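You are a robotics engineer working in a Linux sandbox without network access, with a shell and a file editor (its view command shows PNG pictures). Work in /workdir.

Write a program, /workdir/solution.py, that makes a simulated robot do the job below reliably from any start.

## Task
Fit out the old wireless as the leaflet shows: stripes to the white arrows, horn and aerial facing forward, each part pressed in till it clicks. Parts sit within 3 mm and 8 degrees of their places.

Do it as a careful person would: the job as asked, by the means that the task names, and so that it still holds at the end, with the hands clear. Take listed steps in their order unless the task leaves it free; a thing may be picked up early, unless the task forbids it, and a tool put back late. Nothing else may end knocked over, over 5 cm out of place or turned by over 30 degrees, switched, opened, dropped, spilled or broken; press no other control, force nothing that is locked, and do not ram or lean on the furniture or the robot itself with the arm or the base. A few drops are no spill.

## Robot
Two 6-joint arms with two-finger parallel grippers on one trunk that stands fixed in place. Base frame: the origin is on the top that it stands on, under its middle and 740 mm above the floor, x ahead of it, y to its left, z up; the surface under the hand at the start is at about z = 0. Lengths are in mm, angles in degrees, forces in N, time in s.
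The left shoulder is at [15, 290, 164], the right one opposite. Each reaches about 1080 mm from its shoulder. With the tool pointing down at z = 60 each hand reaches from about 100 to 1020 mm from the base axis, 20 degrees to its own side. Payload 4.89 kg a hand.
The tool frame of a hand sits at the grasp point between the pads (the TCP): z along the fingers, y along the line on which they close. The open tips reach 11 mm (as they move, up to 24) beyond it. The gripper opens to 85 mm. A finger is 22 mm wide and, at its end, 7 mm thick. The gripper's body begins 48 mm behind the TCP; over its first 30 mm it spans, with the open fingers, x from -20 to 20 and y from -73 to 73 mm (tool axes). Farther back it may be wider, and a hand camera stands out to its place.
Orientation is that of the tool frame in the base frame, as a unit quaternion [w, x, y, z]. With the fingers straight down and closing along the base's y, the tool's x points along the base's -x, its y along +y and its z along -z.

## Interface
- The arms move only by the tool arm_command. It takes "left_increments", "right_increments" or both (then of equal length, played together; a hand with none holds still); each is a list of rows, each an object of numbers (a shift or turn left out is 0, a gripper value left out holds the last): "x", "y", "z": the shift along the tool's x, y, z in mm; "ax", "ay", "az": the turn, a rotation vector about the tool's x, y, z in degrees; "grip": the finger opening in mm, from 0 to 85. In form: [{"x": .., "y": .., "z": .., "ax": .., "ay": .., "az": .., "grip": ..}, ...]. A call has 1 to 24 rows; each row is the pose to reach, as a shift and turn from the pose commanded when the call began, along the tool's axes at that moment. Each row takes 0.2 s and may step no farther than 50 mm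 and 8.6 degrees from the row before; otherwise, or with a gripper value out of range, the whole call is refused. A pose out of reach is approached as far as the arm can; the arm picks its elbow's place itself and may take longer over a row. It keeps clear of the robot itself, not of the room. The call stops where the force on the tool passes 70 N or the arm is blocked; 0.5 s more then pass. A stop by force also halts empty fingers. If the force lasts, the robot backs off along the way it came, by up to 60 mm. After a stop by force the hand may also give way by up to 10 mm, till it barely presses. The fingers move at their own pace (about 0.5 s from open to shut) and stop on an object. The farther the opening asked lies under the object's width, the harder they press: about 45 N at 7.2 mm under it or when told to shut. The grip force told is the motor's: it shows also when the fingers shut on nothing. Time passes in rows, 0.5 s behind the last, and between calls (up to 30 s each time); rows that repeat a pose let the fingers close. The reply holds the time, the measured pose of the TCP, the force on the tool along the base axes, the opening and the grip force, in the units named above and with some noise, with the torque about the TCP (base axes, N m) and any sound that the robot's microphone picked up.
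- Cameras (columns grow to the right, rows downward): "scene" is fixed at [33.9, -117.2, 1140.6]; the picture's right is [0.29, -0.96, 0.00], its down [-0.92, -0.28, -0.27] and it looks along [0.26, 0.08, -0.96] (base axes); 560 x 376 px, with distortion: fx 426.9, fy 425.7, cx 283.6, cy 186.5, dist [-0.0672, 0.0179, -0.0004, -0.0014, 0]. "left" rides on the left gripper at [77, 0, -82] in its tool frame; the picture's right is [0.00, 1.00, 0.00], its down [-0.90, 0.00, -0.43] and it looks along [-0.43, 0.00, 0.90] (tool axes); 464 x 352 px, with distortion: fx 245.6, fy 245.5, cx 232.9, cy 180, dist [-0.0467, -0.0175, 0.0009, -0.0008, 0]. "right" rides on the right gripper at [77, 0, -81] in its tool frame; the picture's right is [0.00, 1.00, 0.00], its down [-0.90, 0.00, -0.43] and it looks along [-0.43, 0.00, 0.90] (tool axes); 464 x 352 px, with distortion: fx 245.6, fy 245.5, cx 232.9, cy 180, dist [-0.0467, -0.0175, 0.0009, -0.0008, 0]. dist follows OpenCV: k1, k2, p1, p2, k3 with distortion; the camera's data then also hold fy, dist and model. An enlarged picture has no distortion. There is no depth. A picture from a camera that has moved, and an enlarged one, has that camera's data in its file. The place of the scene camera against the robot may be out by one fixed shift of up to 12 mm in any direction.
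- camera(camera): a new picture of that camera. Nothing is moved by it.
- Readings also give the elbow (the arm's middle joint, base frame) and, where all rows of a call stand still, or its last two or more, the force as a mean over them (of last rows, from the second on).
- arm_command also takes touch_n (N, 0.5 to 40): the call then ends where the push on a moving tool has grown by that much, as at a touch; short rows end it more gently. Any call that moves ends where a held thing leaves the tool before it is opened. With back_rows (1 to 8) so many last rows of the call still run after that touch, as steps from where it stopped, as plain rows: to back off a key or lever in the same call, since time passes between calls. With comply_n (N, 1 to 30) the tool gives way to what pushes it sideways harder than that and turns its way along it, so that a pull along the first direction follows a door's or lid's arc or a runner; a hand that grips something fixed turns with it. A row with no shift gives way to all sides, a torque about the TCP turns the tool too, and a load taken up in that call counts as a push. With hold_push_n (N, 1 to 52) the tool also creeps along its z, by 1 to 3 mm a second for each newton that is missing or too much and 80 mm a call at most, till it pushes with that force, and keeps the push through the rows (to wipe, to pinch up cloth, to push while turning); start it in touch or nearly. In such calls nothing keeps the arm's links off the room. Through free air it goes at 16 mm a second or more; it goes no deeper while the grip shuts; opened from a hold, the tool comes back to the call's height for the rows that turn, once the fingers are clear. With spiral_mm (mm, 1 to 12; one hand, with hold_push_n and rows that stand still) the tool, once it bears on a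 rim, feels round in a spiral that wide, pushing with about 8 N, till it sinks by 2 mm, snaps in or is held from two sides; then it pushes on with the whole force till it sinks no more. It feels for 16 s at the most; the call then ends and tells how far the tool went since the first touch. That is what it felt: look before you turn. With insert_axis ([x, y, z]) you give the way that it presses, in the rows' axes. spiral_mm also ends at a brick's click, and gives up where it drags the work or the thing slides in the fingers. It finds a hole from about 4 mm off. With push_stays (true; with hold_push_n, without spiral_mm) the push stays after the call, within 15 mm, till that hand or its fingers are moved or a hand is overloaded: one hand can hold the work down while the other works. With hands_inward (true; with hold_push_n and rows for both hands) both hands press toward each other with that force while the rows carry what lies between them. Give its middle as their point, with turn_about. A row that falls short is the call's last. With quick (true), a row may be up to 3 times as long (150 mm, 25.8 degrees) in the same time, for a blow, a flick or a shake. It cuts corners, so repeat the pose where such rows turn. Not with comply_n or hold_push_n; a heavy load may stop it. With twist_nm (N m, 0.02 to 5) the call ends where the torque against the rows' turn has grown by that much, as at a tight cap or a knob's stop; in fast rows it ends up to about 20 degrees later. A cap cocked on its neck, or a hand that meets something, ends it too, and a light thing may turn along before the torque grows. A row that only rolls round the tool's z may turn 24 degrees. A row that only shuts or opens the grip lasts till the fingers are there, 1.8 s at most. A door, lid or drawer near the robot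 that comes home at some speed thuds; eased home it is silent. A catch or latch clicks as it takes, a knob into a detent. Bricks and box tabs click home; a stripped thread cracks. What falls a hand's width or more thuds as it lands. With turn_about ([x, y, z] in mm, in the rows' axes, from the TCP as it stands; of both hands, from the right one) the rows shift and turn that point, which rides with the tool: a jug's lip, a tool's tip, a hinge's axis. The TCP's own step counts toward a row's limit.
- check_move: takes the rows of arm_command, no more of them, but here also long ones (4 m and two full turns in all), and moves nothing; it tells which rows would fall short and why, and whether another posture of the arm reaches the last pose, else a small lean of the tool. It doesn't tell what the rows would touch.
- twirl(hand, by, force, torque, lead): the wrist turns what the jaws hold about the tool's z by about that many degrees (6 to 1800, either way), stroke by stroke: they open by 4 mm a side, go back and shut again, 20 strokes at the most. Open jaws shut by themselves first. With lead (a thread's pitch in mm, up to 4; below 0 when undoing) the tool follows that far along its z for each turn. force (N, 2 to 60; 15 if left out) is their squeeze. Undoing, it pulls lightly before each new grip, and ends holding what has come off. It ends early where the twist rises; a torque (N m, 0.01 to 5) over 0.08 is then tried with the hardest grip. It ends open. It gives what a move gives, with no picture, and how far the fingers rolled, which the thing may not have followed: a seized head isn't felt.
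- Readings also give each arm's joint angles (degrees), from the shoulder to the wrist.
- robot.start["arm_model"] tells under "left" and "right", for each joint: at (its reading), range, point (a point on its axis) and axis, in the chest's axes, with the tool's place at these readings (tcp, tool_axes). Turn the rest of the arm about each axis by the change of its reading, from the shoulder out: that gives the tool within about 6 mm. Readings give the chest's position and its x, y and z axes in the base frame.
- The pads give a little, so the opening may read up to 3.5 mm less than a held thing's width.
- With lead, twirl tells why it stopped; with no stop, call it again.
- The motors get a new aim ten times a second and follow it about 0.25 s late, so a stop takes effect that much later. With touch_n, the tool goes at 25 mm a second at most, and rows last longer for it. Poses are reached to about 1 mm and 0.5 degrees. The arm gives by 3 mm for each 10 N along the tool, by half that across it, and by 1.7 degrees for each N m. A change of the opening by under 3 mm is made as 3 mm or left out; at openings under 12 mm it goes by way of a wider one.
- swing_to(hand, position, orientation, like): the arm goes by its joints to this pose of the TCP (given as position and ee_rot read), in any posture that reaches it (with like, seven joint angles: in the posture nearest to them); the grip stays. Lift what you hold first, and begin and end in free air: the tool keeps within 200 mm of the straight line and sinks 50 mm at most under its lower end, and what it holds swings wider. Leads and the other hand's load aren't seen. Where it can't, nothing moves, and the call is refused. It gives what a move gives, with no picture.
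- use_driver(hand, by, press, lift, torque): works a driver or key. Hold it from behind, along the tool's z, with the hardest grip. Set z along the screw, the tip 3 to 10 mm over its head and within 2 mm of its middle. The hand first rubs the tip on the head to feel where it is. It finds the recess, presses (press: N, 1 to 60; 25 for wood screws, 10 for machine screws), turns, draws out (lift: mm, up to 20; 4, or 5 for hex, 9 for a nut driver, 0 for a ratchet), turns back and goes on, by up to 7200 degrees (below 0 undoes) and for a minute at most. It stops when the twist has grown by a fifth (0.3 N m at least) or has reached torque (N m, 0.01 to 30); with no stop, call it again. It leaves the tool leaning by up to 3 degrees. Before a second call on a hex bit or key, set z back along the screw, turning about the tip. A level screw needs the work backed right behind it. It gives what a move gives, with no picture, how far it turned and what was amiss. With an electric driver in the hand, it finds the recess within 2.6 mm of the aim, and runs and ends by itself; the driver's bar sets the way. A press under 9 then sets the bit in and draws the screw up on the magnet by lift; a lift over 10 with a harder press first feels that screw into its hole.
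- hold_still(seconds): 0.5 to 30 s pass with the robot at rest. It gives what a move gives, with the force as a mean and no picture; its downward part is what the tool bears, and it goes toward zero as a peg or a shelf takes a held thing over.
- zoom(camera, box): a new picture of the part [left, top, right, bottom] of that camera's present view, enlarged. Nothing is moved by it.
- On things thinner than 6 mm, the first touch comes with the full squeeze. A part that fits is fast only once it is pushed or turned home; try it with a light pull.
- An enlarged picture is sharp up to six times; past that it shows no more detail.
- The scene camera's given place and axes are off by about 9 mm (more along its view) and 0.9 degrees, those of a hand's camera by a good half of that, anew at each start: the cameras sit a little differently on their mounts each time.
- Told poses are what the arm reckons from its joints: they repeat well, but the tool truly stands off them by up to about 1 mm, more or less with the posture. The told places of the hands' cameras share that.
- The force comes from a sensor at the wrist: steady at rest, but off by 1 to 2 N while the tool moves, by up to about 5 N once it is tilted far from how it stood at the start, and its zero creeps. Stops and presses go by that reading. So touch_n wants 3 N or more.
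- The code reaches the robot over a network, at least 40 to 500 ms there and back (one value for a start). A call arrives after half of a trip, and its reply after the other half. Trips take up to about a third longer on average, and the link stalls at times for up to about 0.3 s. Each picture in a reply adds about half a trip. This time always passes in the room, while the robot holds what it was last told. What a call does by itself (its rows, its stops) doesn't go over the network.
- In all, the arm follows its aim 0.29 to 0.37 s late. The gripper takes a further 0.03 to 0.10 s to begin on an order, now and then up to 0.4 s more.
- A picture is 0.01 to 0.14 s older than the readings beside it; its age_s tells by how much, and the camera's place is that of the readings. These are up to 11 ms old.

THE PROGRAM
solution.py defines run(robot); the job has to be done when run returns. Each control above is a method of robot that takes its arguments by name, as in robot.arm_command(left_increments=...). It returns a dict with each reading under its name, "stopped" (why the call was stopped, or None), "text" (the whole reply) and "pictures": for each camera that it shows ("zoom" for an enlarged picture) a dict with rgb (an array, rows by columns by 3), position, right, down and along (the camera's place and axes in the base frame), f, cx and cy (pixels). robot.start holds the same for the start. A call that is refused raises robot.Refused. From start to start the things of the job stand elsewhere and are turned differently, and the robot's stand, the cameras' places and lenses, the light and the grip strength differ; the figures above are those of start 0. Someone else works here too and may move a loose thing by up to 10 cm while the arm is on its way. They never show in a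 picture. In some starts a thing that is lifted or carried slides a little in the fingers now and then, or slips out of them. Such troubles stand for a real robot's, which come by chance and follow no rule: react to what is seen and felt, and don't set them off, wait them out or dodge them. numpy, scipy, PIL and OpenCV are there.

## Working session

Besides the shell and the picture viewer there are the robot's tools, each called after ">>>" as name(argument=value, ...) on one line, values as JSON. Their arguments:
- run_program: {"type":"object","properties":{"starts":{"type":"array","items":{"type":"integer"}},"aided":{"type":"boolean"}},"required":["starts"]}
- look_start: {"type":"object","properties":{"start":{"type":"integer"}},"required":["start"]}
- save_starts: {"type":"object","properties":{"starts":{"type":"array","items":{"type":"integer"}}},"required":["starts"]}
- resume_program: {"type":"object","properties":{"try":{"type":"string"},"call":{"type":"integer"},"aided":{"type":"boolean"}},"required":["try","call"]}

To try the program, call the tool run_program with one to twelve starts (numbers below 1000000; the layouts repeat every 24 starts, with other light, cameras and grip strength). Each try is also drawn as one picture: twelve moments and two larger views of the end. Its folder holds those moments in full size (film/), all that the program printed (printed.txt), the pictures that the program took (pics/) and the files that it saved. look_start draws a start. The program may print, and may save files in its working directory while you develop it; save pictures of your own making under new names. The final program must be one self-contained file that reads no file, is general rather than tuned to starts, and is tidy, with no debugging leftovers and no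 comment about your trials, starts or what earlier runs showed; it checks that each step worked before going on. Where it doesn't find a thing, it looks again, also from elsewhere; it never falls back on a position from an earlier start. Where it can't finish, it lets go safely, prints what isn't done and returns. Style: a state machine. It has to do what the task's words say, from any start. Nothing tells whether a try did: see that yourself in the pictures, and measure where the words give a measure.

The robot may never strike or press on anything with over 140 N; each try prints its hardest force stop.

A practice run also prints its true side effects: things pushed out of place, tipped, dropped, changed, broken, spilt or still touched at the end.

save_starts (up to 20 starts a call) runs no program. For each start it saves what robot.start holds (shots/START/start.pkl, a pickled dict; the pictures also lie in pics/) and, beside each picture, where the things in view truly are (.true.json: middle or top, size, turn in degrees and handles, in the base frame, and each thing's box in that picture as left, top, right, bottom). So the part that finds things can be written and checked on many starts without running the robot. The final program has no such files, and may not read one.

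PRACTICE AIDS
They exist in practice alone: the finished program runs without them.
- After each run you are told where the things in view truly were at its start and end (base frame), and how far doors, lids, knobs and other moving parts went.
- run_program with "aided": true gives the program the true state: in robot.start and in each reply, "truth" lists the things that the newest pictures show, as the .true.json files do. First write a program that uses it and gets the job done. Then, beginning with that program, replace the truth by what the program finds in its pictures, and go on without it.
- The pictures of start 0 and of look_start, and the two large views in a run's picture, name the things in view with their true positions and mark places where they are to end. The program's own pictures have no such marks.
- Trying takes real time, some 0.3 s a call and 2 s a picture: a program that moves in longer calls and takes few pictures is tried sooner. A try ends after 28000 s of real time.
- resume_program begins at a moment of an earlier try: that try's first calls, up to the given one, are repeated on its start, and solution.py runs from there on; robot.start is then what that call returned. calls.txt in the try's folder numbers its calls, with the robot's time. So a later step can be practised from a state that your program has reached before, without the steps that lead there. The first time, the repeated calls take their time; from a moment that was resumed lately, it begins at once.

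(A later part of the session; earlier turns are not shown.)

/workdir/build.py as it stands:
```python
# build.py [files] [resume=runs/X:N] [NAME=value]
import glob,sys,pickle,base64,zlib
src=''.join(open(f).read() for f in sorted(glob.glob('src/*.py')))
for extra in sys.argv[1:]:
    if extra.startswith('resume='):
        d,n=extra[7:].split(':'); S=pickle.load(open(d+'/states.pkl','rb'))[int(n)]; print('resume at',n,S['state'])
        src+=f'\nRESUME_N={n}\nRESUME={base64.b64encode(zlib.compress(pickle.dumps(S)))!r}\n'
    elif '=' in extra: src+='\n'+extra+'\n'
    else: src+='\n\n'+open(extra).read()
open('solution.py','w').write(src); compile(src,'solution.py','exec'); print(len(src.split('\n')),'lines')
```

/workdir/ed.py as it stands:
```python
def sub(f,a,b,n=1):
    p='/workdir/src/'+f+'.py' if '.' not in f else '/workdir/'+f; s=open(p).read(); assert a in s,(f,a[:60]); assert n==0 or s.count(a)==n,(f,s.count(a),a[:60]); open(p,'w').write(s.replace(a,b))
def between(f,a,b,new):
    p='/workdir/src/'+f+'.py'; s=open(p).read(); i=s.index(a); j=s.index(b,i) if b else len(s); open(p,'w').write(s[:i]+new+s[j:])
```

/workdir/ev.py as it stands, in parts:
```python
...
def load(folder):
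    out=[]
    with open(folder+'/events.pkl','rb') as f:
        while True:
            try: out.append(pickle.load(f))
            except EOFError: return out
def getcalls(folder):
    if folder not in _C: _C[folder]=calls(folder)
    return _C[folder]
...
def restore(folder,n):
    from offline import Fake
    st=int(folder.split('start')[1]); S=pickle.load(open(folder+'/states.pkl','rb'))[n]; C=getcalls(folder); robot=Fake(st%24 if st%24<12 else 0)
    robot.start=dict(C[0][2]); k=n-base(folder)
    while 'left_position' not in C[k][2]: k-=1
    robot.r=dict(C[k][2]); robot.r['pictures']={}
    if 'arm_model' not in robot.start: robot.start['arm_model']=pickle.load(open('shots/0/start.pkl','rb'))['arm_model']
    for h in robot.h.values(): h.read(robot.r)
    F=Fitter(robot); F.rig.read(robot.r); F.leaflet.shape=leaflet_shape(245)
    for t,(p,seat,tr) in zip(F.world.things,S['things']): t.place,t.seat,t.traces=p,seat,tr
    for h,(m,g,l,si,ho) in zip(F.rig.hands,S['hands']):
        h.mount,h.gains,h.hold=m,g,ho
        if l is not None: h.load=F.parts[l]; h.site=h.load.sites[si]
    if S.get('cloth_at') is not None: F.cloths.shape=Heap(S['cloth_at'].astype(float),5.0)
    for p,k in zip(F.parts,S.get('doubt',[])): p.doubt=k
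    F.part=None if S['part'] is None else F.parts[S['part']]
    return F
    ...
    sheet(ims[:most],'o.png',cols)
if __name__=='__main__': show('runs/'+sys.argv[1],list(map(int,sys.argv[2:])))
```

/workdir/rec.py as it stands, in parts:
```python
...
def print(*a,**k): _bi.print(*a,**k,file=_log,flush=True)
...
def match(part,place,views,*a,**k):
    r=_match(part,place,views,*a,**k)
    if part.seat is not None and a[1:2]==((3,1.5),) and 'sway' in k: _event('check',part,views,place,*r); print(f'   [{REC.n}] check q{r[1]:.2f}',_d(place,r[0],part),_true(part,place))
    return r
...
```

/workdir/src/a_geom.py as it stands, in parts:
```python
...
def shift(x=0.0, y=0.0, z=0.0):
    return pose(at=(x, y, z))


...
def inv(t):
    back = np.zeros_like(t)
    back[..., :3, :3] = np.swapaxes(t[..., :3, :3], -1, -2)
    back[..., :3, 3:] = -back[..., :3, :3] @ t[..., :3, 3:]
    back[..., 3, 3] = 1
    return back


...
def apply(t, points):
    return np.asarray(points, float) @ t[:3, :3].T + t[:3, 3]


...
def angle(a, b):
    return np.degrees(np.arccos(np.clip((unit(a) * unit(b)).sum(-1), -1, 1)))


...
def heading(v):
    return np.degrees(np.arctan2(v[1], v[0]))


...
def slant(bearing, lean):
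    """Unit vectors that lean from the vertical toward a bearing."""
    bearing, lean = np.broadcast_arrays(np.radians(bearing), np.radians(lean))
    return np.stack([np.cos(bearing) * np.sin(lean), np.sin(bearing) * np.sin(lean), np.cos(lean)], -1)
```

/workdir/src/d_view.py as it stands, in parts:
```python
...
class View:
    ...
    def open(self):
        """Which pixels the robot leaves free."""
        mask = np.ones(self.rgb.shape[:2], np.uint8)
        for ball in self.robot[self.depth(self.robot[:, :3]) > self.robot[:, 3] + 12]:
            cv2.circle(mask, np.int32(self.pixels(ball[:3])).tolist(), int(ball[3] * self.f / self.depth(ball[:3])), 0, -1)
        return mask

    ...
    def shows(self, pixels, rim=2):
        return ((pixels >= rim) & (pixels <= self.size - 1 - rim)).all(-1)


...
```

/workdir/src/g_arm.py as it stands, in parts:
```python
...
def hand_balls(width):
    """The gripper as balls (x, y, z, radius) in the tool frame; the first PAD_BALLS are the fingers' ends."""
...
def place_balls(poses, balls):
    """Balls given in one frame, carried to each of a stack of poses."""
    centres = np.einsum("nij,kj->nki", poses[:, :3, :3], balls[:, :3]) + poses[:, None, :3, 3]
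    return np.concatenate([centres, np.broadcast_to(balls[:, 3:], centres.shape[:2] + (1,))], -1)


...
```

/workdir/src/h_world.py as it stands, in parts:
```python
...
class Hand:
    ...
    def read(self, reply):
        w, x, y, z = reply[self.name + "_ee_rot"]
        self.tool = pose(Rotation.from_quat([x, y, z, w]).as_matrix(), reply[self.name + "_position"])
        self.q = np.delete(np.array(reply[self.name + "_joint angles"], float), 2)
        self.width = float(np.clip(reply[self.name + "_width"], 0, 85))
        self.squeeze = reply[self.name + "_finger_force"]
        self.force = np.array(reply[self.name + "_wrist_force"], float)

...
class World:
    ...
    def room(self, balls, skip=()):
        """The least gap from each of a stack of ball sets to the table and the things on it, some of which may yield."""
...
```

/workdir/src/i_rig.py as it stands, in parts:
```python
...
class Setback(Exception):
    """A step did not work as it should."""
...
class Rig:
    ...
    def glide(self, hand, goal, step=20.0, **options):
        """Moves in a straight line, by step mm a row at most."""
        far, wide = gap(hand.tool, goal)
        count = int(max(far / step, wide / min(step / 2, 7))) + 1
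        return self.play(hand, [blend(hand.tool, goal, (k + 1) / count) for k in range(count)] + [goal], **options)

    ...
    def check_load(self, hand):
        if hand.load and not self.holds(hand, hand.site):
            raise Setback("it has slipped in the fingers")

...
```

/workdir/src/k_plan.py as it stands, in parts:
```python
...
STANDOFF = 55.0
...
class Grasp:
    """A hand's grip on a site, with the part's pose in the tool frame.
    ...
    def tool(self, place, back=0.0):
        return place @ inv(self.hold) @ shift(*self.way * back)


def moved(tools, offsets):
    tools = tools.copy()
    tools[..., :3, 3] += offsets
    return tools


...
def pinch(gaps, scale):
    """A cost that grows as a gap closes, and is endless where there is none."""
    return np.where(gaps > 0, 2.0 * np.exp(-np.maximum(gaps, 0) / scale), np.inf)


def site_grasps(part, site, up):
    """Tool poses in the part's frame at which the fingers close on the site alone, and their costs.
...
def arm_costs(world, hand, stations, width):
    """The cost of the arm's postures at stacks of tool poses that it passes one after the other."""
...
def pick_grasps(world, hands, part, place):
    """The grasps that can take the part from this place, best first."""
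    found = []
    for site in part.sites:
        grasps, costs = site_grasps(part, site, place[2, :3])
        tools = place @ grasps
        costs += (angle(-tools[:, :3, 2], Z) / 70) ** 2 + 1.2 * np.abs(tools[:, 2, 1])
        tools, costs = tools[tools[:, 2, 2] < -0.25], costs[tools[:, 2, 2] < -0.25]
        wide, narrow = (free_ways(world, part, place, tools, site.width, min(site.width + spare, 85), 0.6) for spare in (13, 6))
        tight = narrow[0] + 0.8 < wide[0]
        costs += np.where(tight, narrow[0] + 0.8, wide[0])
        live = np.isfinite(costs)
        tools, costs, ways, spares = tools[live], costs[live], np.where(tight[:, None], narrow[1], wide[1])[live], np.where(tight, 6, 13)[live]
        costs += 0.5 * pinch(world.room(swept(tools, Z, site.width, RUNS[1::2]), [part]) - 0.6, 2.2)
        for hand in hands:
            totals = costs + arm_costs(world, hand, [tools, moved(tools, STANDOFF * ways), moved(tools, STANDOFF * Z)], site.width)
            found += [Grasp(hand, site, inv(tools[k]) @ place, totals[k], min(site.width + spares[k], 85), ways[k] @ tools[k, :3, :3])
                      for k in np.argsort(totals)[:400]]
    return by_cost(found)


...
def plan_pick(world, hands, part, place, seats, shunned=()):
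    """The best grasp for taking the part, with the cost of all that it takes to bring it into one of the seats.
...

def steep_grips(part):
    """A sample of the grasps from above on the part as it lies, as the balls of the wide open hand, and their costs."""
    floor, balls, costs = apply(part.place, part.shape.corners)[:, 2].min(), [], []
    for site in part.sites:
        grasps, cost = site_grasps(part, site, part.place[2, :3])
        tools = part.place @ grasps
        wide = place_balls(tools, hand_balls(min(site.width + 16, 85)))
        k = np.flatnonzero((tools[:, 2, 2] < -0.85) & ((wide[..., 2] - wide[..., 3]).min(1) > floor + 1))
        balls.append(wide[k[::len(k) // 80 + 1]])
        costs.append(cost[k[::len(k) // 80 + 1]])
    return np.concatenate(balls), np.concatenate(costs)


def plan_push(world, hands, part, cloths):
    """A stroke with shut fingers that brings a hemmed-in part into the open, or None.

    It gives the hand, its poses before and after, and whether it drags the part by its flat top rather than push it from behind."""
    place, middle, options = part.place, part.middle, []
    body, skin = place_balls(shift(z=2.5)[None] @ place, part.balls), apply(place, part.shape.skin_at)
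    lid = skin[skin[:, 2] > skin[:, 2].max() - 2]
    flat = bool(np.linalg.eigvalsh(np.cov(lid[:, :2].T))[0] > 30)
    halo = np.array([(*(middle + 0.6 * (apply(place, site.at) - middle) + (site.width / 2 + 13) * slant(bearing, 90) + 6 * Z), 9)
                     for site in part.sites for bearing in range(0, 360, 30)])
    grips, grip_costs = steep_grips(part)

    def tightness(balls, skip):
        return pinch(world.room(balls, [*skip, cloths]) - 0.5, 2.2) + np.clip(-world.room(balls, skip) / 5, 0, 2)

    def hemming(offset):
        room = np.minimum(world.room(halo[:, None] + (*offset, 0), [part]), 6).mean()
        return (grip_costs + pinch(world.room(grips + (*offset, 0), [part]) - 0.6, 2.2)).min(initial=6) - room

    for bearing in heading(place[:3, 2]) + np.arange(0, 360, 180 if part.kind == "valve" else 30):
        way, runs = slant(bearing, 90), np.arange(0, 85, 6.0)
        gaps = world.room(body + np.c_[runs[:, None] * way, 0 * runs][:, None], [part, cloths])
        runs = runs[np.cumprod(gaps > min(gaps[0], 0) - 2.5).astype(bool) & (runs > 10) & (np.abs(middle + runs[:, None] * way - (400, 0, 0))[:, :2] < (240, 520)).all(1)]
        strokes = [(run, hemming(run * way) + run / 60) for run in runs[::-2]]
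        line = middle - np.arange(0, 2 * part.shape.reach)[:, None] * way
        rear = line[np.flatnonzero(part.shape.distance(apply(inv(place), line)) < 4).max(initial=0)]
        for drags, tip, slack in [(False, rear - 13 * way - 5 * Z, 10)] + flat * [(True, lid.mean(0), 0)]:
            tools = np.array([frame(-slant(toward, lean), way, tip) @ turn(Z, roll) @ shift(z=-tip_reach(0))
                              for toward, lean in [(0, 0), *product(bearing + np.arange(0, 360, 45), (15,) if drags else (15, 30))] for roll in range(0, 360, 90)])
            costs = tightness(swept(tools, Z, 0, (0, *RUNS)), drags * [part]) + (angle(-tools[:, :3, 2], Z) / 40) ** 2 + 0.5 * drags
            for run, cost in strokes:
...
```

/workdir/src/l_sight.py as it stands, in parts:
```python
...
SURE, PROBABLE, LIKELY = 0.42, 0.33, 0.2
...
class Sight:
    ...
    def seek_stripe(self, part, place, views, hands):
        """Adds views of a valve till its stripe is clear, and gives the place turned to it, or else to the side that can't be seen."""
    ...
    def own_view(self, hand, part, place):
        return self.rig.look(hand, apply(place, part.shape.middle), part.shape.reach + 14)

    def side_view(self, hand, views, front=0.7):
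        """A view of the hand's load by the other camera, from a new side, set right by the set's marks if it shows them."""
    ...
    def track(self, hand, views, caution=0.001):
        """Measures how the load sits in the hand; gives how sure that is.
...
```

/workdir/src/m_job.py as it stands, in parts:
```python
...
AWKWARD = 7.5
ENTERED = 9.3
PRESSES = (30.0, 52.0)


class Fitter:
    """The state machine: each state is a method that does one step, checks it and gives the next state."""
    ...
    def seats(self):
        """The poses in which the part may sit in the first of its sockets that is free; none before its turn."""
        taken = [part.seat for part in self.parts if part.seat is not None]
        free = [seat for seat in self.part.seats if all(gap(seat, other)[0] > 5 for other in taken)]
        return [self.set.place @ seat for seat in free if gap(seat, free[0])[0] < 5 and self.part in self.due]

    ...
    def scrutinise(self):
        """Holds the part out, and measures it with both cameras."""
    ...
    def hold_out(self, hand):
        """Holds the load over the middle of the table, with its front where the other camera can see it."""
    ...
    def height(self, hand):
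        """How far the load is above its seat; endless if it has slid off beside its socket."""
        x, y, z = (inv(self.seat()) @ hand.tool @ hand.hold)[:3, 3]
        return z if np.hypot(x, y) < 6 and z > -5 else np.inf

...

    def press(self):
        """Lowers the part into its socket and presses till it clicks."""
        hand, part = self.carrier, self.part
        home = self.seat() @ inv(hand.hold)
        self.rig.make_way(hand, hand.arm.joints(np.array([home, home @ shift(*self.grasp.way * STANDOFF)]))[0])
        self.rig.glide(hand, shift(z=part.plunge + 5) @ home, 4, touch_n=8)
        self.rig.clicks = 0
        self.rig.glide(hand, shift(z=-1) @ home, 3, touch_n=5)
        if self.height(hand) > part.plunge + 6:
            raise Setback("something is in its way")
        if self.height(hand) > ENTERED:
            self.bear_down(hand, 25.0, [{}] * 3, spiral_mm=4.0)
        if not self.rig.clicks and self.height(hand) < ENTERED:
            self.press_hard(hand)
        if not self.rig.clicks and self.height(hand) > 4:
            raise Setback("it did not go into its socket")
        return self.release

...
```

```bash
cd /workdir && export OMP_NUM_THREADS=1 OPENBLAS_NUM_THREADS=1 && cat > x1.py <<'E'
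from ed import *
sub('k_plan','moved(tools, STANDOFF * Z)], site.width)\n            found += [Grasp(hand, site, inv(tools[k])','moved(tools, STANDOFF * Z)], min(site.width + 12, 85))\n            found += [Grasp(hand, site, inv(tools[k])')
between('k_plan','def steep_grips','def plan_push','''def steep_grips(part):
    """A sample of the grasps from above on the part as it lies: their tool poses, the balls of the wide open hand, and their costs."""
    floor, found = apply(part.place, part.shape.corners)[:, 2].min(), []
    for site in part.sites:
        grasps, costs = site_grasps(part, site, part.place[2, :3])
        tools = part.place @ grasps
        wide = place_balls(tools, hand_balls(min(site.width + 16, 85)))
        k = np.flatnonzero((tools[:, 2, 2] < -0.85) & ((wide[..., 2] - wide[..., 3]).min(1) > floor + 1))
        found.append([values[k[::len(k) // 80 + 1]] for values in (tools, wide, costs)])
    return map(np.concatenate, zip(*found))


''')
sub('k_plan','''    lid = skin[skin[:, 2] > skin[:, 2].max() - 2]
    flat = bool(np.linalg.eigvalsh(np.cov(lid[:, :2].T))[0] > 30)
''','''    face = part.shape.skin_normal[np.argsort(skin[:, 2] + 99 * part.shape.skin_normal @ place[2, :3])[-9]]
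    lid = skin[(part.shape.skin_at @ face > (part.shape.skin_at @ face).max() - 2) & (part.shape.skin_normal @ face > 0.99)]
    flat = len(lid) > 30 and bool(np.linalg.eigvalsh(np.cov(lid[:, :2].T))[0] > 30)
''')
sub('k_plan','    grips, grip_costs = steep_grips(part)\n','    grips, grip_balls, grip_costs = steep_grips(part)\n')
sub('k_plan','''        room = np.minimum(world.room(halo[:, None] + (*offset, 0), [part]), 6).mean()
        return (grip_costs + pinch(world.room(grips + (*offset, 0), [part]) - 0.6, 2.2)).min(initial=6) - room
''','''        room = np.minimum(world.room(halo[:, None] + (*offset, 0), [part]), 6).mean()
        costs = grip_costs + pinch(world.room(grip_balls + (*offset, 0), [part]) - 0.6, 2.2)
        k = np.argsort(costs)[:24]
        costs = np.array([costs[k] + arm_costs(world, hand, [moved(grips[k], offset)], 60) for hand in hands])
        return costs.min(initial=6) - room + sum(np.maximum(190 - np.linalg.norm((middle + offset - hand.arm.base)[:2]), 0) for hand in hands) / 20
''')
E
python x1.py; cat > t72.py <<'E'
from ev import *
np.set_printoptions(precision=1,suppress=True)
def test(f,n):
    f='runs/'+f; S=pickle.load(open(f+'/states.pkl','rb')); F=restore(f,max(k for k in S if k<=n)); e=[e for e in load(f) if e['n']==n and e['name']=='study'][0]
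    p=min((p for p in F.parts if p.name==e['part'] and p.seat is None),key=lambda p:np.linalg.norm(p.place[:3,3]-e['after'][:3,3]) if p.place is not None else 999); p.place=e['after']; F.part=p; t=time.time()
    b=plan_pick(F.world,F.rig.hands,p,p.place,F.seats()); print(f,n,p.name,p.middle,'pick',b and (b.hand.name,p.sites.index(b.site),round(b.cost,1),angle(-b.tool(p.place)[:3,2],Z).round()),round(time.time()-t)); t=time.time()
    if not b or b.cost>AWKWARD:
        r=plan_push(F.world,F.rig.hands,p,F.cloths); print('   push',r and (r[0].name,r[1][:3,3],(r[2]-r[1])[:3,3],angle(-r[1][:3,2],Z).round(),r[3]),round(time.time()-t))
        if r:
            p.place=shift(*(r[2]-r[1])[:3,3]*(1 if r[3] else .8))@p.place; b=plan_pick(F.world,F.rig.hands,p,p.place,F.seats()); print('   then',b and (b.hand.name,p.sites.index(b.site),round(b.cost,1),angle(-b.tool(p.place)[:3,2],Z).round()))
    return F
if __name__=='__main__':
    for a in sys.argv[1:]: test(a.split(':')[0],int(a.split(':')[1]))
E
grep -n "study horn" runs/022_start39/log.txt | head -3; python t72.py 022_start47:448 022_start47:562 022_start47:597 022_start39:774
```

```text
3:   [114] study horn q0.56 at [170. 330.  47.] 
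218:   [741] study horn q0.53 at [170. 330.  47.] 
226:   [774] study horn q0.50 at [167. 376.  46.] 
runs/022_start47 448 red coil [ 200.7 -426.2   20.3] pick None 2
   push ('left', array([ 206.3, -428.2,   51.4]), array([60.5, 39. ,  0. ]), np.float64(15.0), True) 6
   then ('left', 1, np.float64(5.5), np.float64(6.0))
runs/022_start47 562 red coil [ 193.4 -416.9   19.6] pick None 2
   push ('left', array([ 197.9, -417.5,   50.7]), array([59.9,  3. ,  0. ]), np.float64(15.0), True) 5
   then ('left', 2, np.float64(5.3), np.float64(1.0))
runs/022_start47 597 red coil [ 179.2 -412.8   16.4] pick None 1
   push ('left', array([ 182.9, -417.3,   47.1]), array([-1.6, 11.9,  0. ]), np.float64(15.0), True) 2
   then None
runs/022_start39 774 horn [167.4 376.5  46.2] pick ('left', 1, np.float64(9.6), np.float64(57.0)) 7
   push ('left', array([194.6, 475.5,  62.2]), array([ -8.7, -57.3,   0. ]), np.float64(30.0), False) 2
   then ('right', 2, np.float64(5.2), np.float64(15.0))
```

```bash
cd /workdir && export OMP_NUM_THREADS=1 OPENBLAS_NUM_THREADS=1 && cat > x1.py <<'E'
from ed import *
sub('k_plan','''        gaps = world.room(body + np.c_[runs[:, None] * way, 0 * runs][:, None], [part, cloths])
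''','''        climbs = np.clip(-flat * runs * (place[:3, :3] @ face) @ np.ones(1) , 0, 14)
''') if 0 else None
sub('k_plan','''        gaps = world.room(body + np.c_[runs[:, None] * way, 0 * runs][:, None], [part, cloths])
''','''        climbs = np.clip(-runs * flat * (way @ place[:3, :3] @ face), 0, 14)
        gaps = world.room(body + np.c_[runs[:, None] * way + climbs[:, None] * Z, 0 * runs][:, None], [part, cloths])
''')
E
python x1.py; python t72.py 022_start47:597; awk -F'[][]' '{split($2,a," "); if (a[1]>835) f=1} f' runs/022_start40/log.txt | cut -c1-170 | head -75; grep -h "stop:" runs/02[12]_start*/log.txt | sed 's/.*stop: //; s/\[\[.*//' | sort | uniq -c
```

```text
runs/022_start47 597 red coil [ 179.2 -412.8   16.4] pick None 1
   push ('left', array([ 181.7, -414.3,   47.1]), array([ 43.8, -57.2,   0. ]), np.float64(15.0), True) 4
   then ('right', 1, np.float64(8.7), np.float64(32.0))
   [838] set True [-0.6 -0.2  0.3] 0.25
   [842] set True [ 0.1  0.3 -0.7] -0.16
   [850] track 2v q0.67  d[-1.   0.3  1.3] r[-0.3  1.1  0.3] 
   [856] track 3v q0.67  d[ 0.1  0.3 -0.1] r[ 0.3 -0.4  0.1] 
[856 1438s] PRESS 
     [858] stop:  touch [[-0.1, 0.5, -2.2]]
   [858] height 21.5 off [ 0.3 -0. ] w 24.4
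   [858] height 21.5 off [ 0.3 -0. ] w 24.4
     [859] the left tool went since the first touch: [2.5, 0.1, -2.8]
   [859] height 18.8 off [ 1.3 -0.4] w 24.4
   [859] height 18.8 off [ 1.3 -0.4] w 24.4
horn: it did not go into its socket
[859 1459s] RECOVER 
[862 1464s] SCRUTINISE 
   [871] track 2v q0.73  d[ 0.3 -0.7  2.3] r[-1.5  0.3 -0.5] 
[871 1473s] CARRY left site 2 depth 9 cost 5.4 lean 21 open 26 w 24.4
   [879] set True [ 0.2 -0.2  0.4] 0.17
   [884] track 2v q0.65  d[0.4 1.  0.9] r[ 1.  -0.7  0.1] 
   [891] track 3v q0.65  d[-0.3 -0.1 -0.1] r[-0.1  0.3  0. ] 
[891 1501s] PRESS 
     [893] stop:  touch [[0.0, 1.2, -4.5]]
   [893] height 3.0 off [-0.6  0.1] w 24.4
   [893] height 3.0 off [-0.6  0.1] w 24.4
   [893] height 3.0 off [-0.6  0.1] w 24.4
     [894] heard: snap
   [899] check q0.76 d[-0.3  0.3  0.5] r[-0.1 -0.1  0.2] 
[899 1516s] EXAMINE aerial
   [905] study aerial q0.45 at [ 430. -250.  109.] 
[905 1525s] PICK left site 0 depth 10 cost 0.7 lean 0 open 23 w 29.9
   [912] last look d[-0.4  0.7 -0.2] r[ 0.  -0.  -0.1] 
   [917] track 1v q0.38  d[ 0.1 -0.4 -0.3] r[-0.4  0.5 -0.4] 
[917 1558s] CARRY left site 0 depth 11 cost 0.5 lean 1 open 15 w 8.1
   [921] set True [-0.1 -0.3  0.1] 0.14
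   [924] set True [0.1 0.2 0.4] 0.02
   [929] track 2v q0.44  d[ 0.5  0.5 -2.9] r[ 0.4 -0.7  0.7] 
[929 1570s] PRESS 
     [931] stop:  touch [[0.0, 0.0, -0.7]]
   [931] height 19.1 off [0.1 1. ] w 8.1
   [931] height 19.1 off [0.1 1. ] w 8.1
     [932] the left tool went since the first touch: [0.3, 0.7, -0.4]
   [932] height 18.7 off [-0.8  1.2] w 8.1
   [932] height 18.7 off [-0.8  1.2] w 8.1
aerial: it did not go into its socket
[932 1592s] RECOVER 
[935 1596s] SCRUTINISE 
   [945] track 2v q0.57  d[ 0.7  1.7 -3.5] r[ 1.1 -0.6  1.2] 
[945 1610s] CARRY left site 0 depth 17 cost 2.5 lean 1 open 15 w 8.1
   [950] set True [-0.1 -0.1  0.2] -0.05
   [953] set True [0.2 0.1 0.1] -0.02
   [959] track 2v q0.46  d[ 1.  -1.7  0.3] r[-1.2 -0.2 -1.2] 
   [963] track 3v q0.49  d[ 0.  -0.1  0. ] r[ 0.  -0.1 -0.1] 
[963 1635s] PRESS 
     [965] stop:  touch [[0.1, -0.1, -0.6]]
   [965] height 18.9 off [-0.1  0.8] w 8.1
   [965] height 18.9 off [-0.1  0.8] w 8.1
     [966] the left tool went since the first touch: [0.5, 0.6, -0.4]
   [966] height 18.6 off [-0.6  1.2] w 8.1
   [966] height 18.6 off [-0.6  1.2] w 8.1
aerial: it did not go into its socket
[966 1656s] RECOVER 
[969 1660s] SCRUTINISE 
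   [979] track 2v q0.56  d[-0.5  0.6  0.1] r[ 0.4 -0.1  1.1] 
[979 1671s] CARRY left site 0 depth 17 cost 3.5 lean 1 open 15 w 8.1
   [984] set True [-0.1 -0.5  0.1] 0.03
   [987] set True [-0.1  0.6 -0.1] -0.05
   [992] track 2v q0.49  d[-0.1 -0.3  0.4] r[-0.5 -0.1 -0.7] 
   [996] track 3v q0.50  d[0.1 0.  0.1] r[0.1 0.2 0.1] 
[996 1720s] PRESS 
     [998] stop:  touch [[0.0, -0.3, 0.0]]
   [998] height 0.4 off [0.2 0.1] w 8.1
   [998] height 0.4 off [0.2 0.1] w 8.1
   [998] height 0.4 off [0.2 0.1] w 8.1
     [999] heard: snap
   [1003] check q0.41 d[ 0.  -0.1 -0.3] r[-0.  -0.2 -0.4] 
[1003 1734s] FINISH 
     51  it sank and bears again, or is held from two sides 
      2  the held thing left the tool 
    189  touch 
```

```bash
cd /workdir && python - <<'E'
from ev import *
C=getcalls('runs/022_start40')
for k in (859,932,966): print(k,[l for l in C[k][2]['text'].split('\n') if not l.startswith('right') and 'joint' not in l and 'elbow' not in l and 'chest' not in l],C[k-1][2]['time_s'])
E
for f in runs/019_start* runs/02[12]_start*; do awk -v f=$f '/EXAMINE/{p=$4" "$5} /height/{h=$3" "$5" "$6" "$7} /first touch/{print f,p,"h",h,$NF,$(NF-2),$(NF-1)}' $f/log.txt; done | awk '{print}' | grep -E "horn|aerial" | cut -c6- | head -70
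```

```text
859 ['time_s: 1459.3', 'left_position: [390.9, -11.1, 205.9]', 'left_ee_rot: [-0.149, 0.688, 0.698, 0.131]', 'left_wrist_force: [0.1, 0.8, 1.0]', 'left_mean force: [-0.06, -0.73, 3.53]', 'left_torque: [0.18, 0.07, 0.06]', 'left_width: 24.4', 'left_finger_force: 47.4', 'the left tool went since the first touch: [2.5, 0.1, -2.8]'] 1441.9
932 ['time_s: 1591.5', 'left_position: [117.6, 42.9, 276.7]', 'left_ee_rot: [0.004, 1.0, -0.031, 0.001]', 'left_wrist_force: [0.6, -0.7, 5.2]', 'left_mean force: [0.09, -0.02, 5.99]', 'left_torque: [-0.01, 0.02, 0.02]', 'left_width: 8.1', 'left_finger_force: 47.4', 'the left tool went since the first touch: [0.3, 0.7, -0.4]'] 1574.2
966 ['time_s: 1655.8', 'left_position: [118.1, 43.1, 280.1]', 'left_ee_rot: [0.005, 1.0, -0.028, 0.007]', 'left_wrist_force: [0.5, -0.2, 5.7]', 'left_mean force: [-0.04, 0.06, 6.11]', 'left_torque: [-0.06, -0.05, 0.04]', 'left_width: 8.1', 'left_finger_force: 48.1', 'the left tool went since the first touch: [0.5, 0.6, -0.4]'] 1638.5
019_start14 horn  h 21.3 [0.6 0.3] w -3.8] [2.7, -0.4,
019_start14 horn  h 21.1 [-0.2 -0.1] w -26.9] [4.3, 1.6,
019_start15 horn  h 20.5 [-0.4 0. ] -21.0] [1.2, 1.2,
019_start15 aerial  h 19.2 [-0.7 0.6] w -0.4] [-1.0, 0.5,
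019_start17 horn  h 20.8 [-0.2 -0.9] w -19.6] [-0.5, 0.6,
019_start18 aerial  h 19.3 [-1. 0.2] w -20.0] [0.8, 0.8,
021_start20 horn  h 21.2 [ 0.2 -0.2] -20.2] [1.0, -0.5,
021_start22 horn  h 19.2 [0.5 0.3] w -0.5] [-0.8, -1.6,
021_start22 aerial  h 18.5 [0.4 0.9] w -0.4] [0.4, 0.4,
021_start22 aerial  h 18.8 [-1.1 -0.9] w -20.0] [-0.7, -0.1,
021_start25 horn  h 19.9 [-0.8 -0.7] w -1.3] [-0.1, 0.4,
021_start36 horn  h 20.1 [0.7 0.4] w -20.3] [0.8, -0.7,
022_start30 horn  h 19.0 [-0.5 -0.8] w 0.1] [-0.9, 0.3,
022_start32 aerial  h 19.5 [-0.7 -1.1] w -20.3] [2.9, 0.6,
022_start37 horn  h 21.5 [ 0.7 -0.3] -20.5] [-0.7, 2.4,
022_start39 horn  h 20.6 [ 0.9 -0.1] -20.2] [1.7, -0.5,
022_start40 horn  h 21.5 [ 0.3 -0. -2.8] [2.5, 0.1,
022_start40 aerial  h 19.1 [0.1 1. ] -0.4] [0.3, 0.7,
022_start40 aerial  h 18.9 [-0.1 0.8] w -0.4] [0.5, 0.6,
022_start41 horn  h 21.6 [-0.4 0.3] w -19.3] [-0.8, 1.2,
```

```bash
cd /workdir && for f in 021_start22 021_start25 022_start30 019_start14; do echo == $f; awk '/EXAMINE horn/{f=1} /EXAMINE aerial/{f=0} f' runs/$f/log.txt | grep -E "CARRY|track|stop|height|touch|snap|horn:" | uniq | cut -c1-130 | head -24; done
```

```text
== 021_start22
   [792] track 1v q0.64  d[-0.2  1.7 -0.2] r[0.7 4.3 1. ] 
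   [804] track 2v q0.75  d[-0.4 -0.7  1.2] r[-0.2 -0.6 -2. ] 
   [810] track 1v q0.58  d[-2.9 -0.1  0.6] r[-0.3 -3.  -0. ] 
[810 1561s] CARRY left site 0 depth 10 cost 3.5 lean 58 open 37 w 33.6
   [829] track 2v q0.70  d[ 2.7  1.5 -0.1] r[0.2 1.9 0.6] 
     [831] stop:  touch [[-1.6, -0.3, -0.4]]
   [831] height 19.2 off [0.5 0.3] w 33.6
     [832] the left tool went since the first touch: [-0.8, -1.6, -0.5]
   [832] height 1.6 off [1.9 2. ] w 33.6
     [834] heard: snap
== 021_start25
   [844] track 1v q0.46  d[ 0.2 -0.7 -0.3] r[-0.2  0.2  0.5] 
[844 1385s] CARRY right site 0 depth 11 cost 3.1 lean 67 open 37 w 33.2
   [855] track 2v q0.62  d[ 0.4 -1.5 -1. ] r[-0.8 -0.2 -0.3] 
     [857] stop:  touch [[-4.3, 3.1, 1.4]]
   [857] height 19.9 off [-0.8 -0.7] w 33.2
     [858] stop:  it sank and bears again, or is held from two sides [[-3.4, 1.9, 1.8]]
     [858] the right tool went since the first touch: [-0.1, 0.4, -1.3]
     [858] heard: snap
== 022_start30
   [829] track 1v q0.64  d[-0.2 -0.2  0.4] r[-0.1 -0.2 -0.4] 
   [840] track 2v q0.64  d[-0.2 -0.4  0.4] r[-0.8 -0.   0. ] 
   [846] track 1v q0.42  d[-0.6 -0.9 -0.4] r[ 0.   0.1 -0.2] 
[846 1387s] CARRY left site 0 depth 15 cost 4.3 lean 67 open 37 w 34.0
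   [861] track 2v q0.56  d[ 0.1  0.4 -0. ] r[-0.3 -0.3 -1.3] 
     [863] stop:  touch [[1.1, 0.9, -2.0]]
   [863] height 19.0 off [-0.5 -0.8] w 34.0
     [864] stop:  it sank and bears again, or is held from two sides [[1.2, 0.9, 3.1]]
     [864] the left tool went since the first touch: [-0.9, 0.3, 0.1]
   [864] height 2.0 off [-0.9 -0.8] w 34.0
     [865] heard: snap
== 019_start14
     [508] stop:  the held thing left the tool [[-0.1, -1.0, -1.9]]
horn: it did not come up with the hand
   [531] track 1v q0.67  d[ 0.3 -0.   0.8] r[0.2 0.2 0.6] 
   [537] track 2v q0.76  d[-0.4 -0.5 -0.9] r[-0.  -0.6 -0. ] 
   [543] track 1v q0.68  d[-0.1  1.2  0.4] r[0.4 1.2 0.1] 
[543 1242s] CARRY right site 2 depth 9 cost 4.4 lean 31 open 26 w 24.4
   [555] track 2v q0.58  d[-0.7  1.2 -0.8] r[3.2 2.1 1.8] 
     [557] stop:  touch [[-1.0, 0.5, -0.1]]
   [557] height 21.3 off [0.6 0.3] w 24.4
     [558] the right tool went since the first touch: [2.7, -0.4, -3.8]
   [558] height 17.2 off [5.2 1.6] w 24.4
horn: it did not go into its socket
   [566] track 2v q0.70  d[ 0.8 -1.5  2.7] r[-2.6  0.1  0.9] 
[566 1305s] CARRY right site 2 depth 8 cost 5.5 lean 32 open 26 w 24.4
   [576] track 2v q0.62  d[-1.3  1.   0. ] r[ 1.2  1.6 -0. ] 
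     [578] stop:  touch [[-1.3, -0.6, 0.5]]
   [578] height 21.1 off [-0.2 -0.1] w 24.4
     [579] stop:  it sank and bears again, or is held from two sides [[-1.0, -0.1, 0.5]]
     [579] the right tool went since the first touch: [4.3, 1.6, -26.9]
   [579] height -1.4 off [ 4.8 -7.1] w 24.1
   [582] height -46.4 off [ 5.2 -6.8] w 24.1
horn: it does not sit right in its socket
horn: the fingers did not get hold of it
   [751] track 1v q0.60  d[-0.1 -0.4 -1.1] r[-0.4 -0.1  0.1] 
```

```bash
cd /workdir && export OMP_NUM_THREADS=1 OPENBLAS_NUM_THREADS=1 && cat > x1.py <<'E'
from ed import *
sub('m_job','''PRESSES = (30.0, 52.0)
''','''PRESSES = (30.0, 52.0)
LONG_LEVER = 95.0
PECKS = [(1.3, bearing) for bearing in (0, 60, -60, 120, -120, 180)] + [(2.5, bearing) for bearing in range(0, 360, 40)]
''')
sub('m_job','''    def press(self):
''','''    def peck(self, hand, home):
        """Dips a long load, which would only swing in a spiral, at spots round its aim; first where the rim has steered it."""
        drift = heading((hand.tool - home)[:3, 3])
        for radius, bearing in PECKS:
            aim = shift(*radius * slant(drift + bearing, 90)) @ home
            self.rig.glide(hand, shift(z=self.part.plunge + 4) @ aim, 3)
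            self.rig.glide(hand, shift(z=-1) @ aim, 2, touch_n=5)
            self.rig.check_load(hand)
            if self.height(hand) < self.part.plunge - 5:
                return
        raise Setback("its socket is not to be felt")

    def press(self):
''')
sub('m_job','''            raise Setback("something is in its way")
        if self.height(hand) > ENTERED:
''','''            raise Setback("something is in its way")
        if self.height(hand) > part.plunge - 5 and np.linalg.norm(hand.hold[:3, 3]) > LONG_LEVER:
            self.peck(hand, home)
        if self.height(hand) > ENTERED:
''')
E
python x1.py; for a in "30 195 275" "32 285 365" "40 295 345"; do set -- $a; echo == $1; awk -F'[][]' -v a=$2 -v b=$3 '{split($2,x," "); if (x[1]>=a && x[1]<=b) print}' runs/022_start$1/log.txt | grep -v " set \|height" | cut -c1-120; done; grep -n "def find_stripe" -A42 src/e_find.py src/e_fit.py src/f_set.py | cut -d- -f3- | head -60
```

```text
== 30
   [201] track 2v q0.47 doubt 180 d[-0.2 -0.8 -0.7] r[ 3.2 -0.7 -0.2] 
   [207] track 1v q0.52 doubt 180 d[-0.2 -1.3 -1.1] r[-1.2  0.5 -0. ] 
[207 359s] SCRUTINISE 
   [217] track 2v q0.62 doubt 180 d[-0.   0.1  0.6] r[-0.4  0.4 -0.3] 
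   [230] stripe doubt 180 views 5 elev -67
[230 393s] CARRY right site 0 depth 6 cost 1.9 lean 2 open 40 w 34.4
   [246] track 2v q0.54 doubt 180 d[ 0.4 -0.7 -0.4] r[-0.4  0.1 -0.4] 
   [252] track 3v q0.56 doubt 180 d[0.2 0.  0. ] r[-0.1  0.1 -0.5] 
[252 425s] RECOVER 
[254 429s] SCRUTINISE 
   [264] track 2v q0.63 doubt 180 d[-0.2  0.  -0. ] r[ 0.   0.1 -0.1] 
   [272] stripe doubt 0 views 4 elev 9
[272 459s] CARRY right site 0 depth 7 cost 1.9 lean 1 open 40 w 34.4
== 32
   [287] stripe doubt 180 views 5 elev -22
[287 511s] HAND_OVER left site 0 depth 10 cost 0.5 lean 0 open 46 w 25.5
   [294] track 2v q0.40 doubt 180 d[ 0.7 -0.5  0.6] r[ 1.3 -1.7  0.5] 
   [300] track 1v q0.52 doubt 180 d[-1.7 -1.6 -0.4] r[-1.1  2.5  0. ] 
[300 531s] SCRUTINISE 
   [310] track 2v q0.71 doubt 180 d[ 0.1  0.9 -0.2] r[ 0.   0.4 -0.5] 
   [322] stripe doubt 180 views 5 elev -72
[322 565s] CARRY left site 0 depth 11 cost 2.9 lean 3 open 40 w 34.3
   [337] track 2v q0.57 doubt 180 d[-0.4  0.1 -0.8] r[ 0.2  0.1 -0.7] 
   [341] track 3v q0.57 doubt 180 d[-0.2 -0.   0.1] r[-0.   0.1  1. ] 
[341 591s] RECOVER 
[342 593s] SCRUTINISE 
   [352] track 2v q0.62 doubt 180 d[ 0.1 -0.4 -0.3] r[-0.4 -0.4 -0.1] 
   [352] stripe doubt 0 views 2 elev 27
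[352 603s] CARRY left site 0 depth 12 cost 2.0 lean 3 open 40 w 34.3
   [363] track 2v q0.54 doubt 0 d[ 0.3 -0.1  0.4] r[0.2 0.1 0.1] 
== 40
   [298] study radio valve q0.63 at [384. 301.  27.] 
   [307] stripe doubt 180 views 5 elev -62
[307 547s] PICK right site 0 depth 13 cost 4.2 lean 5 open 48 w 34.7
   [314] last look d[0.2 0.  0. ] r[ 0.4  0.1 -0. ] 
   [319] track 1v q0.45 doubt 180 d[ 0.4 -0.4 -0.1] r[ 0.  -0.1  0.1] 
[319 572s] SCRUTINISE 
   [327] track 2v q0.57 doubt 180 d[-0.2 -0.1 -0.1] r[0.3 0.  0.4] 
   [338] stripe doubt 180 views 5 elev -30
[338 601s] LAY_DOWN 
[344 616s] RECOVER 
[345 618s] EXAMINE radio valve
src/e_find.py:252:def find_stripe(shape, place, views, blockers, within=180):
    """The valve's place turned so that its front lies on the white stripe, how clear the stripe is, and how well each side was seen."""
    total, whole, worst = np.zeros(len(AROUND)), np.full(len(AROUND), 0.05), np.full(len(AROUND), 9.0)
    for view in views:
        seen = fit(shape, place, [view], blockers, (3.5, 2, 1.2), (2.5, 2.5, 2.5, 0.7, 0.7, 0.01), place @ shift(z=26))[0]
        pale, weight = base_bands(view, seen, [(shape, seen), *blockers])
        inner = np.sort([np.roll(pale, k) for k in range(-3, 4)], 0)[:4].mean(0)
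        sides = [np.where(np.roll(weight, 8 * s) > 0.15, np.mean([np.roll(pale, k * s) for k in (7, 8, 9)], 0), 0) for s in (-1, 1)]
        # The stripe has sharp edges, unlike a gleam on the base.
        steep = np.max([(np.roll(pale, k * s) - np.roll(pale, (k + 2) * s)) * (np.roll(weight, (k + 2) * s) > 0) for s in (-1, 1) for k in range(1, 6)], 0)
        score = (inner - 0.7 * np.maximum(*sides) - 0.3 * np.minimum(*sides)) * np.clip((steep - 0.15) / 0.4, 0, 1)
        weight = np.maximum(weight - 0.25, 0) * (np.roll(weight, 3) * np.roll(weight, -3) > 0)
        total, whole = total + weight * score, whole + weight
        worst = np.minimum(worst, np.where(weight > 0.25, ndimage.maximum_filter1d(score, 9, mode="wrap"), 9))
    score = np.minimum(total / whole, 2 * worst)
    best = np.where(np.abs(wrap(AROUND)) <= within, score, -9).argmax()
    near = np.maximum(np.roll(score, 5 - best)[:11] - 0.5 * score[best], 1e-6)
    return place @ turn(Z, AROUND[best] + 2 * (near @ np.arange(-5, 6)) / near.sum()), score[best], np.roll(whole, -best)
```

```bash
cd /workdir && export OMP_NUM_THREADS=1 OPENBLAS_NUM_THREADS=1 && cat > x1.py <<'E'
from ed import *
between('m_job','    def scrutinise(self):','    def hold_out(','''    def scrutinise(self):
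        """Holds the part out, and measures it with both cameras; a valve is turned till its stripe shows."""
        hand, part, sight = self.carrier, self.part, self.sight
        for _ in range(3 if hand.site.firm else 1):
            self.hold_out(hand)
            views = [sight.own_view(hand, part, hand.tool @ hand.hold)]
            views.append(sight.side_view(hand, views))
            if sight.track(hand, views) < PROBABLE:
                views.append(sight.side_view(hand, views))
                if sight.track(hand, views) < LIKELY:
                    return self.lay_down
            if part.doubt:
                hand.hold = inv(hand.tool) @ sight.seek_stripe(part, hand.tool @ hand.hold, views, [hand.other])
            if not part.doubt:
                break
        self.measured = True
        return self.decide

''')
E
python x1.py; (time timeout 550 python -u t27.py 0 1 2 3 4 5 6 7 8 9 10 11 | tr -s ' \n' ' ' | sed 's/==/\n==/g' | cut -c1-400)
```

```text
== 0 sim 785 calls 276 cpu 64 hand_over red coil@296/28 push !red coil: it had to be pushed clear first horn@650/50 hand_over aerial@722/60 !The wireless is fitted out. 
== 1 sim 715 calls 257 cpu 59 small knob@573/49 horn@617/50 aerial@668/57 !The wireless is fitted out. 
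== 2 sim 698 calls 252 cpu 53 horn@574/45 hand_over aerial@648/51 !The wireless is fitted out. 
== 3 sim 769 calls 268 cpu 150 output valve@213/28 red coil@256/33 push !red coil: it had to be pushed clear first green coil@347/44 red coil@395/48 push !red coil: it had to be pushed clear first red coil@438/55 push !red coil: it had to be pushed clear first red coil@470/62 push !red coil: the fingers have no room round it red coil@478/70 push !red coil: it had to be pushed clear first red coil@
== 4 sim 876 calls 306 cpu 94 green coil@389/47 large knob@442/51 push !large knob: it had to be pushed clear first small knob@537/63 large knob@588/65 push !large knob: it had to be pushed clear first large knob@641/75 lay_down !large knob: it had to be laid down to be taken anew horn@745/82 hand_over aerial@824/92 !The wireless is fitted out. 
== 5 sim 733 calls 261 cpu 73 horn@616/66 hand_over aerial@677/71 !The wireless is fitted out. 
== 6 sim 835 calls 293 cpu 82 hand_over radio valve@71/13 push !radio valve: it had to be pushed clear first horn@697/72 hand_over aerial@778/79 !The wireless is fitted out. 
== 7 sim 855 calls 293 cpu 99 radio valve@51/10 radio valve@92/17 push !radio valve: it had to be pushed clear first radio valve@176/29 push !radio valve: it had to be pushed clear first horn@731/90 hand_over aerial@806/97 !The wireless is fitted out. 
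== 8 sim 679 calls 242 cpu 60 small knob@519/51 horn@566/54 aerial@624/58 !The wireless is fitted out. 
== 9 sim 711 calls 256 cpu 124 small knob@543/58 horn@597/61 aerial@663/123 !The wireless is fitted out. 
== 10 sim 709 calls 257 cpu 66 radio valve@0/0 push !radio valve: it had to be pushed clear first small knob@556/54 horn@605/57 aerial@657/64 !The wireless is fitted out. 
== 11 sim 701 calls 248 cpu 58 horn@575/49 hand_over aerial@649/55 !The wireless is fitted out. 
real	8m23.545s
user	16m1.982s
sys	0m3.941s
```

```bash
cd /workdir && export OMP_NUM_THREADS=1 OPENBLAS_NUM_THREADS=1 && cat > t73.py <<'E'
# all first-study situations of past runs: is there a pick, or a push that leads to one?
from t72 import *
import io,contextlib
def job(a):
    b=io.StringIO()
    with contextlib.redirect_stdout(b):
        try: test(*a)
        except Exception as e: print(a,'ERR',repr(e))
    return b.getvalue()
if __name__=='__main__':
    from multiprocessing import Pool
    J=[]
    for f in sys.argv[1:]:
        L=open('runs/'+f+'/log.txt').read().split('\n')
        import re
        for i,l in enumerate(L):
            m=re.match(r'\s+\[(\d+)\] study (.*) q([\d.]+) at \[\s*([-\d.]+)\s+([-\d.]+)',l)
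            if m and 'EXAMINE' in L[i-1] and float(m.group(3))>.33 and (float(m.group(4))<235 or 'PUSH' in L[i+1]+L[i+2]): J.append((f,int(m.group(1))))
    for r in Pool(2).imap(job,J):
        if 'push' in r or 'ERR' in r: print(r.replace('np.float64','').replace('array','').replace('runs/',''),end='',flush=True)
    print(len(J))
E
timeout 570 python t73.py 018_start24 018_start26 018_start27 018_start28 018_start31 018_start33 018_start34 018_start35 019_start13 019_start15 019_start16 019_start17 019_start18 019_start19
```

```text
018_start24 285 red coil [ 394.6 -142.    20.1] pick None 3
   push ('left', ([ 391.7, -143. ,   51.2]), ([ 18.9, -14.8,   0. ]), (15.0), True) 5
   then ('right', 1, (6.2), (7.0))
018_start26 235 output valve [502.7 444.4  15. ] pick None 3
   push ('left', ([499.4, 511.9,  33.5]), ([ -1.5, -94. ,   0. ]), (15.0), False) 2
   then ('left', 2, (6.4), (15.0))
018_start27 294 red coil [ 288.2 -213.8   20.3] pick None 3
   push ('left', ([ 288.9, -208.6,   52.4]), ([-16.8,  -6.4,   0. ]), (0.0), True) 8
   then ('left', 2, (5.2), (1.0))
018_start27 382 red coil [ 284.9 -230.    19.9] pick None 3
   push ('left', ([ 286., -225.,   52.]), ([-17.7,   3.3,   0. ]), (0.0), True) 6
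   then ('left', 2, (5.2), (1.0))
018_start28 430 large knob [ 187.5 -325.3   19.5] pick ('left', 0, (10.4), (11.0)) 6
   push ('left', ([ 182.1, -325.1,   53.2]), ([-0.3, 48. ,  0. ]), (0.0), True) 6
   then ('left', 0, (2.3), (26.0))
018_start28 514 large knob [ 187.6 -342.9   19.1] pick ('left', 0, (10.5), (13.0)) 6
   push ('left', ([ 182.4, -336.3,   52.1]), ([-0.4, 60. ,  0. ]), (15.0), True) 6
   then ('left', 0, (2.4), (25.0))
018_start28 537 large knob [ 188.  -359.9   19.6] pick ('left', 0, (10.2), (13.0)) 6
   push ('left', ([ 188.1, -357.5,   52.7]), ([ 9.3, 71.4,  0. ]), (15.0), True) 6
   then ('left', 0, (4.0), (18.0))
018_start31 312 output valve [174.3 331.5  21.1] pick ('right', 1, (8.4), (31.0)) 7
   push None 1
018_start34 197 radio valve [296.4 245.7  15.4] pick None 4
   push ('right', ([363.9, 248.6,  33.9]), ([-94. ,   2.1,   0. ]), (15.0), False) 2
   then ('right', 3, (7.3), (16.0))
018_start34 226 radio valve [227.2 248.6  15.2] pick ('right', 3, (8.1), (19.0)) 8
   push ('right', ([295.7, 251.2,  33.7]), ([-76.,   2.,   0.]), (15.0), False) 2
   then ('right', 2, (3.3), (4.0))
019_start13 140 radio valve [501.1 314.9  15.3] pick None 4
   push ('left', ([498.3, 383.5,  33.8]), ([ -2.3, -94. ,   0. ]), (15.0), False) 2
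   then ('right', 2, (4.0), (11.0))
019_start15 517 horn [170.2 329.7  47.7] pick ('right', 0, (8.0), (30.0)) 8
   push ('right', ([153.1, 255.3,  66.1]), ([10.3, 44.8,  0. ]), (15.0), False) 3
   then ('right', 2, (5.8), (23.0))
019_start19 158 radio valve [494.3 344.7  15.2] pick None 4
   push ('left', ([505.7, 411.3,  33.7]), ([ -6.5, -27.2,   0. ]), (15.0), False) 1
   then None
019_start19 210 radio valve [531.3 282.8  15.4] pick None 3
   push None 1
019_start19 265 radio valve [491.6 330.8  15.4] pick None 3
   push ('right', ([493.9, 395.9,  31.4]), ([ -4.9, -21.5,   0. ]), (30.0), False) 1
   then None
019_start19 288 radio valve [489.4 314.   15.5] pick None 3
   push ('left', ([496. , 382.3,  34. ]), ([ -3.6, -21.7,   0. ]), (15.0), False) 1
   then ('left', 2, (7.5), (15.0))
019_start19 308 radio valve [487.7 292.5  15.1] pick None 3
   push ('left', ([495.6, 362.4,  33.5]), ([ -3.9, -33.8,   0. ]), (15.0), False) 1
   then ('left', 0, (6.7), (31.0))
49/workdir/src/k_plan.py:254: RuntimeWarning: Mean of empty slice.
  for drags, tip, slack in [(False, rear - 13 * way - 5 * Z, 10)] + flat * [(True, lid.mean(0), 0)]:
numpy/_core/_methods.py:136: RuntimeWarning: invalid value encountered in divide
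  ret = um.true_divide(
```

```bash
cd /workdir && export OMP_NUM_THREADS=1 OPENBLAS_NUM_THREADS=1 && cat > x1.py <<'E'
from ed import *
sub('k_plan','+ flat * [(True, lid.mean(0), 0)]:','+ ([(True, lid.mean(0), 0)] if flat else []):')
E
python x1.py; python t72.py 022_start47:448 019_start19:158; python build.py rec.py; cp -r src src_bak7
```

```text
runs/022_start47 448 red coil [ 200.7 -426.2   20.3] pick None 2
   push ('left', array([ 206.3, -428.2,   51.4]), array([60.5, 39. ,  0. ]), np.float64(15.0), True) 5
   then ('left', 1, np.float64(5.5), np.float64(6.0))
runs/019_start19 158 radio valve [494.3 344.7  15.2] pick None 3
   push ('left', array([505.7, 411.3,  33.7]), array([ -6.5, -27.2,   0. ]), np.float64(15.0), False) 1
   then None
2729 lines
```

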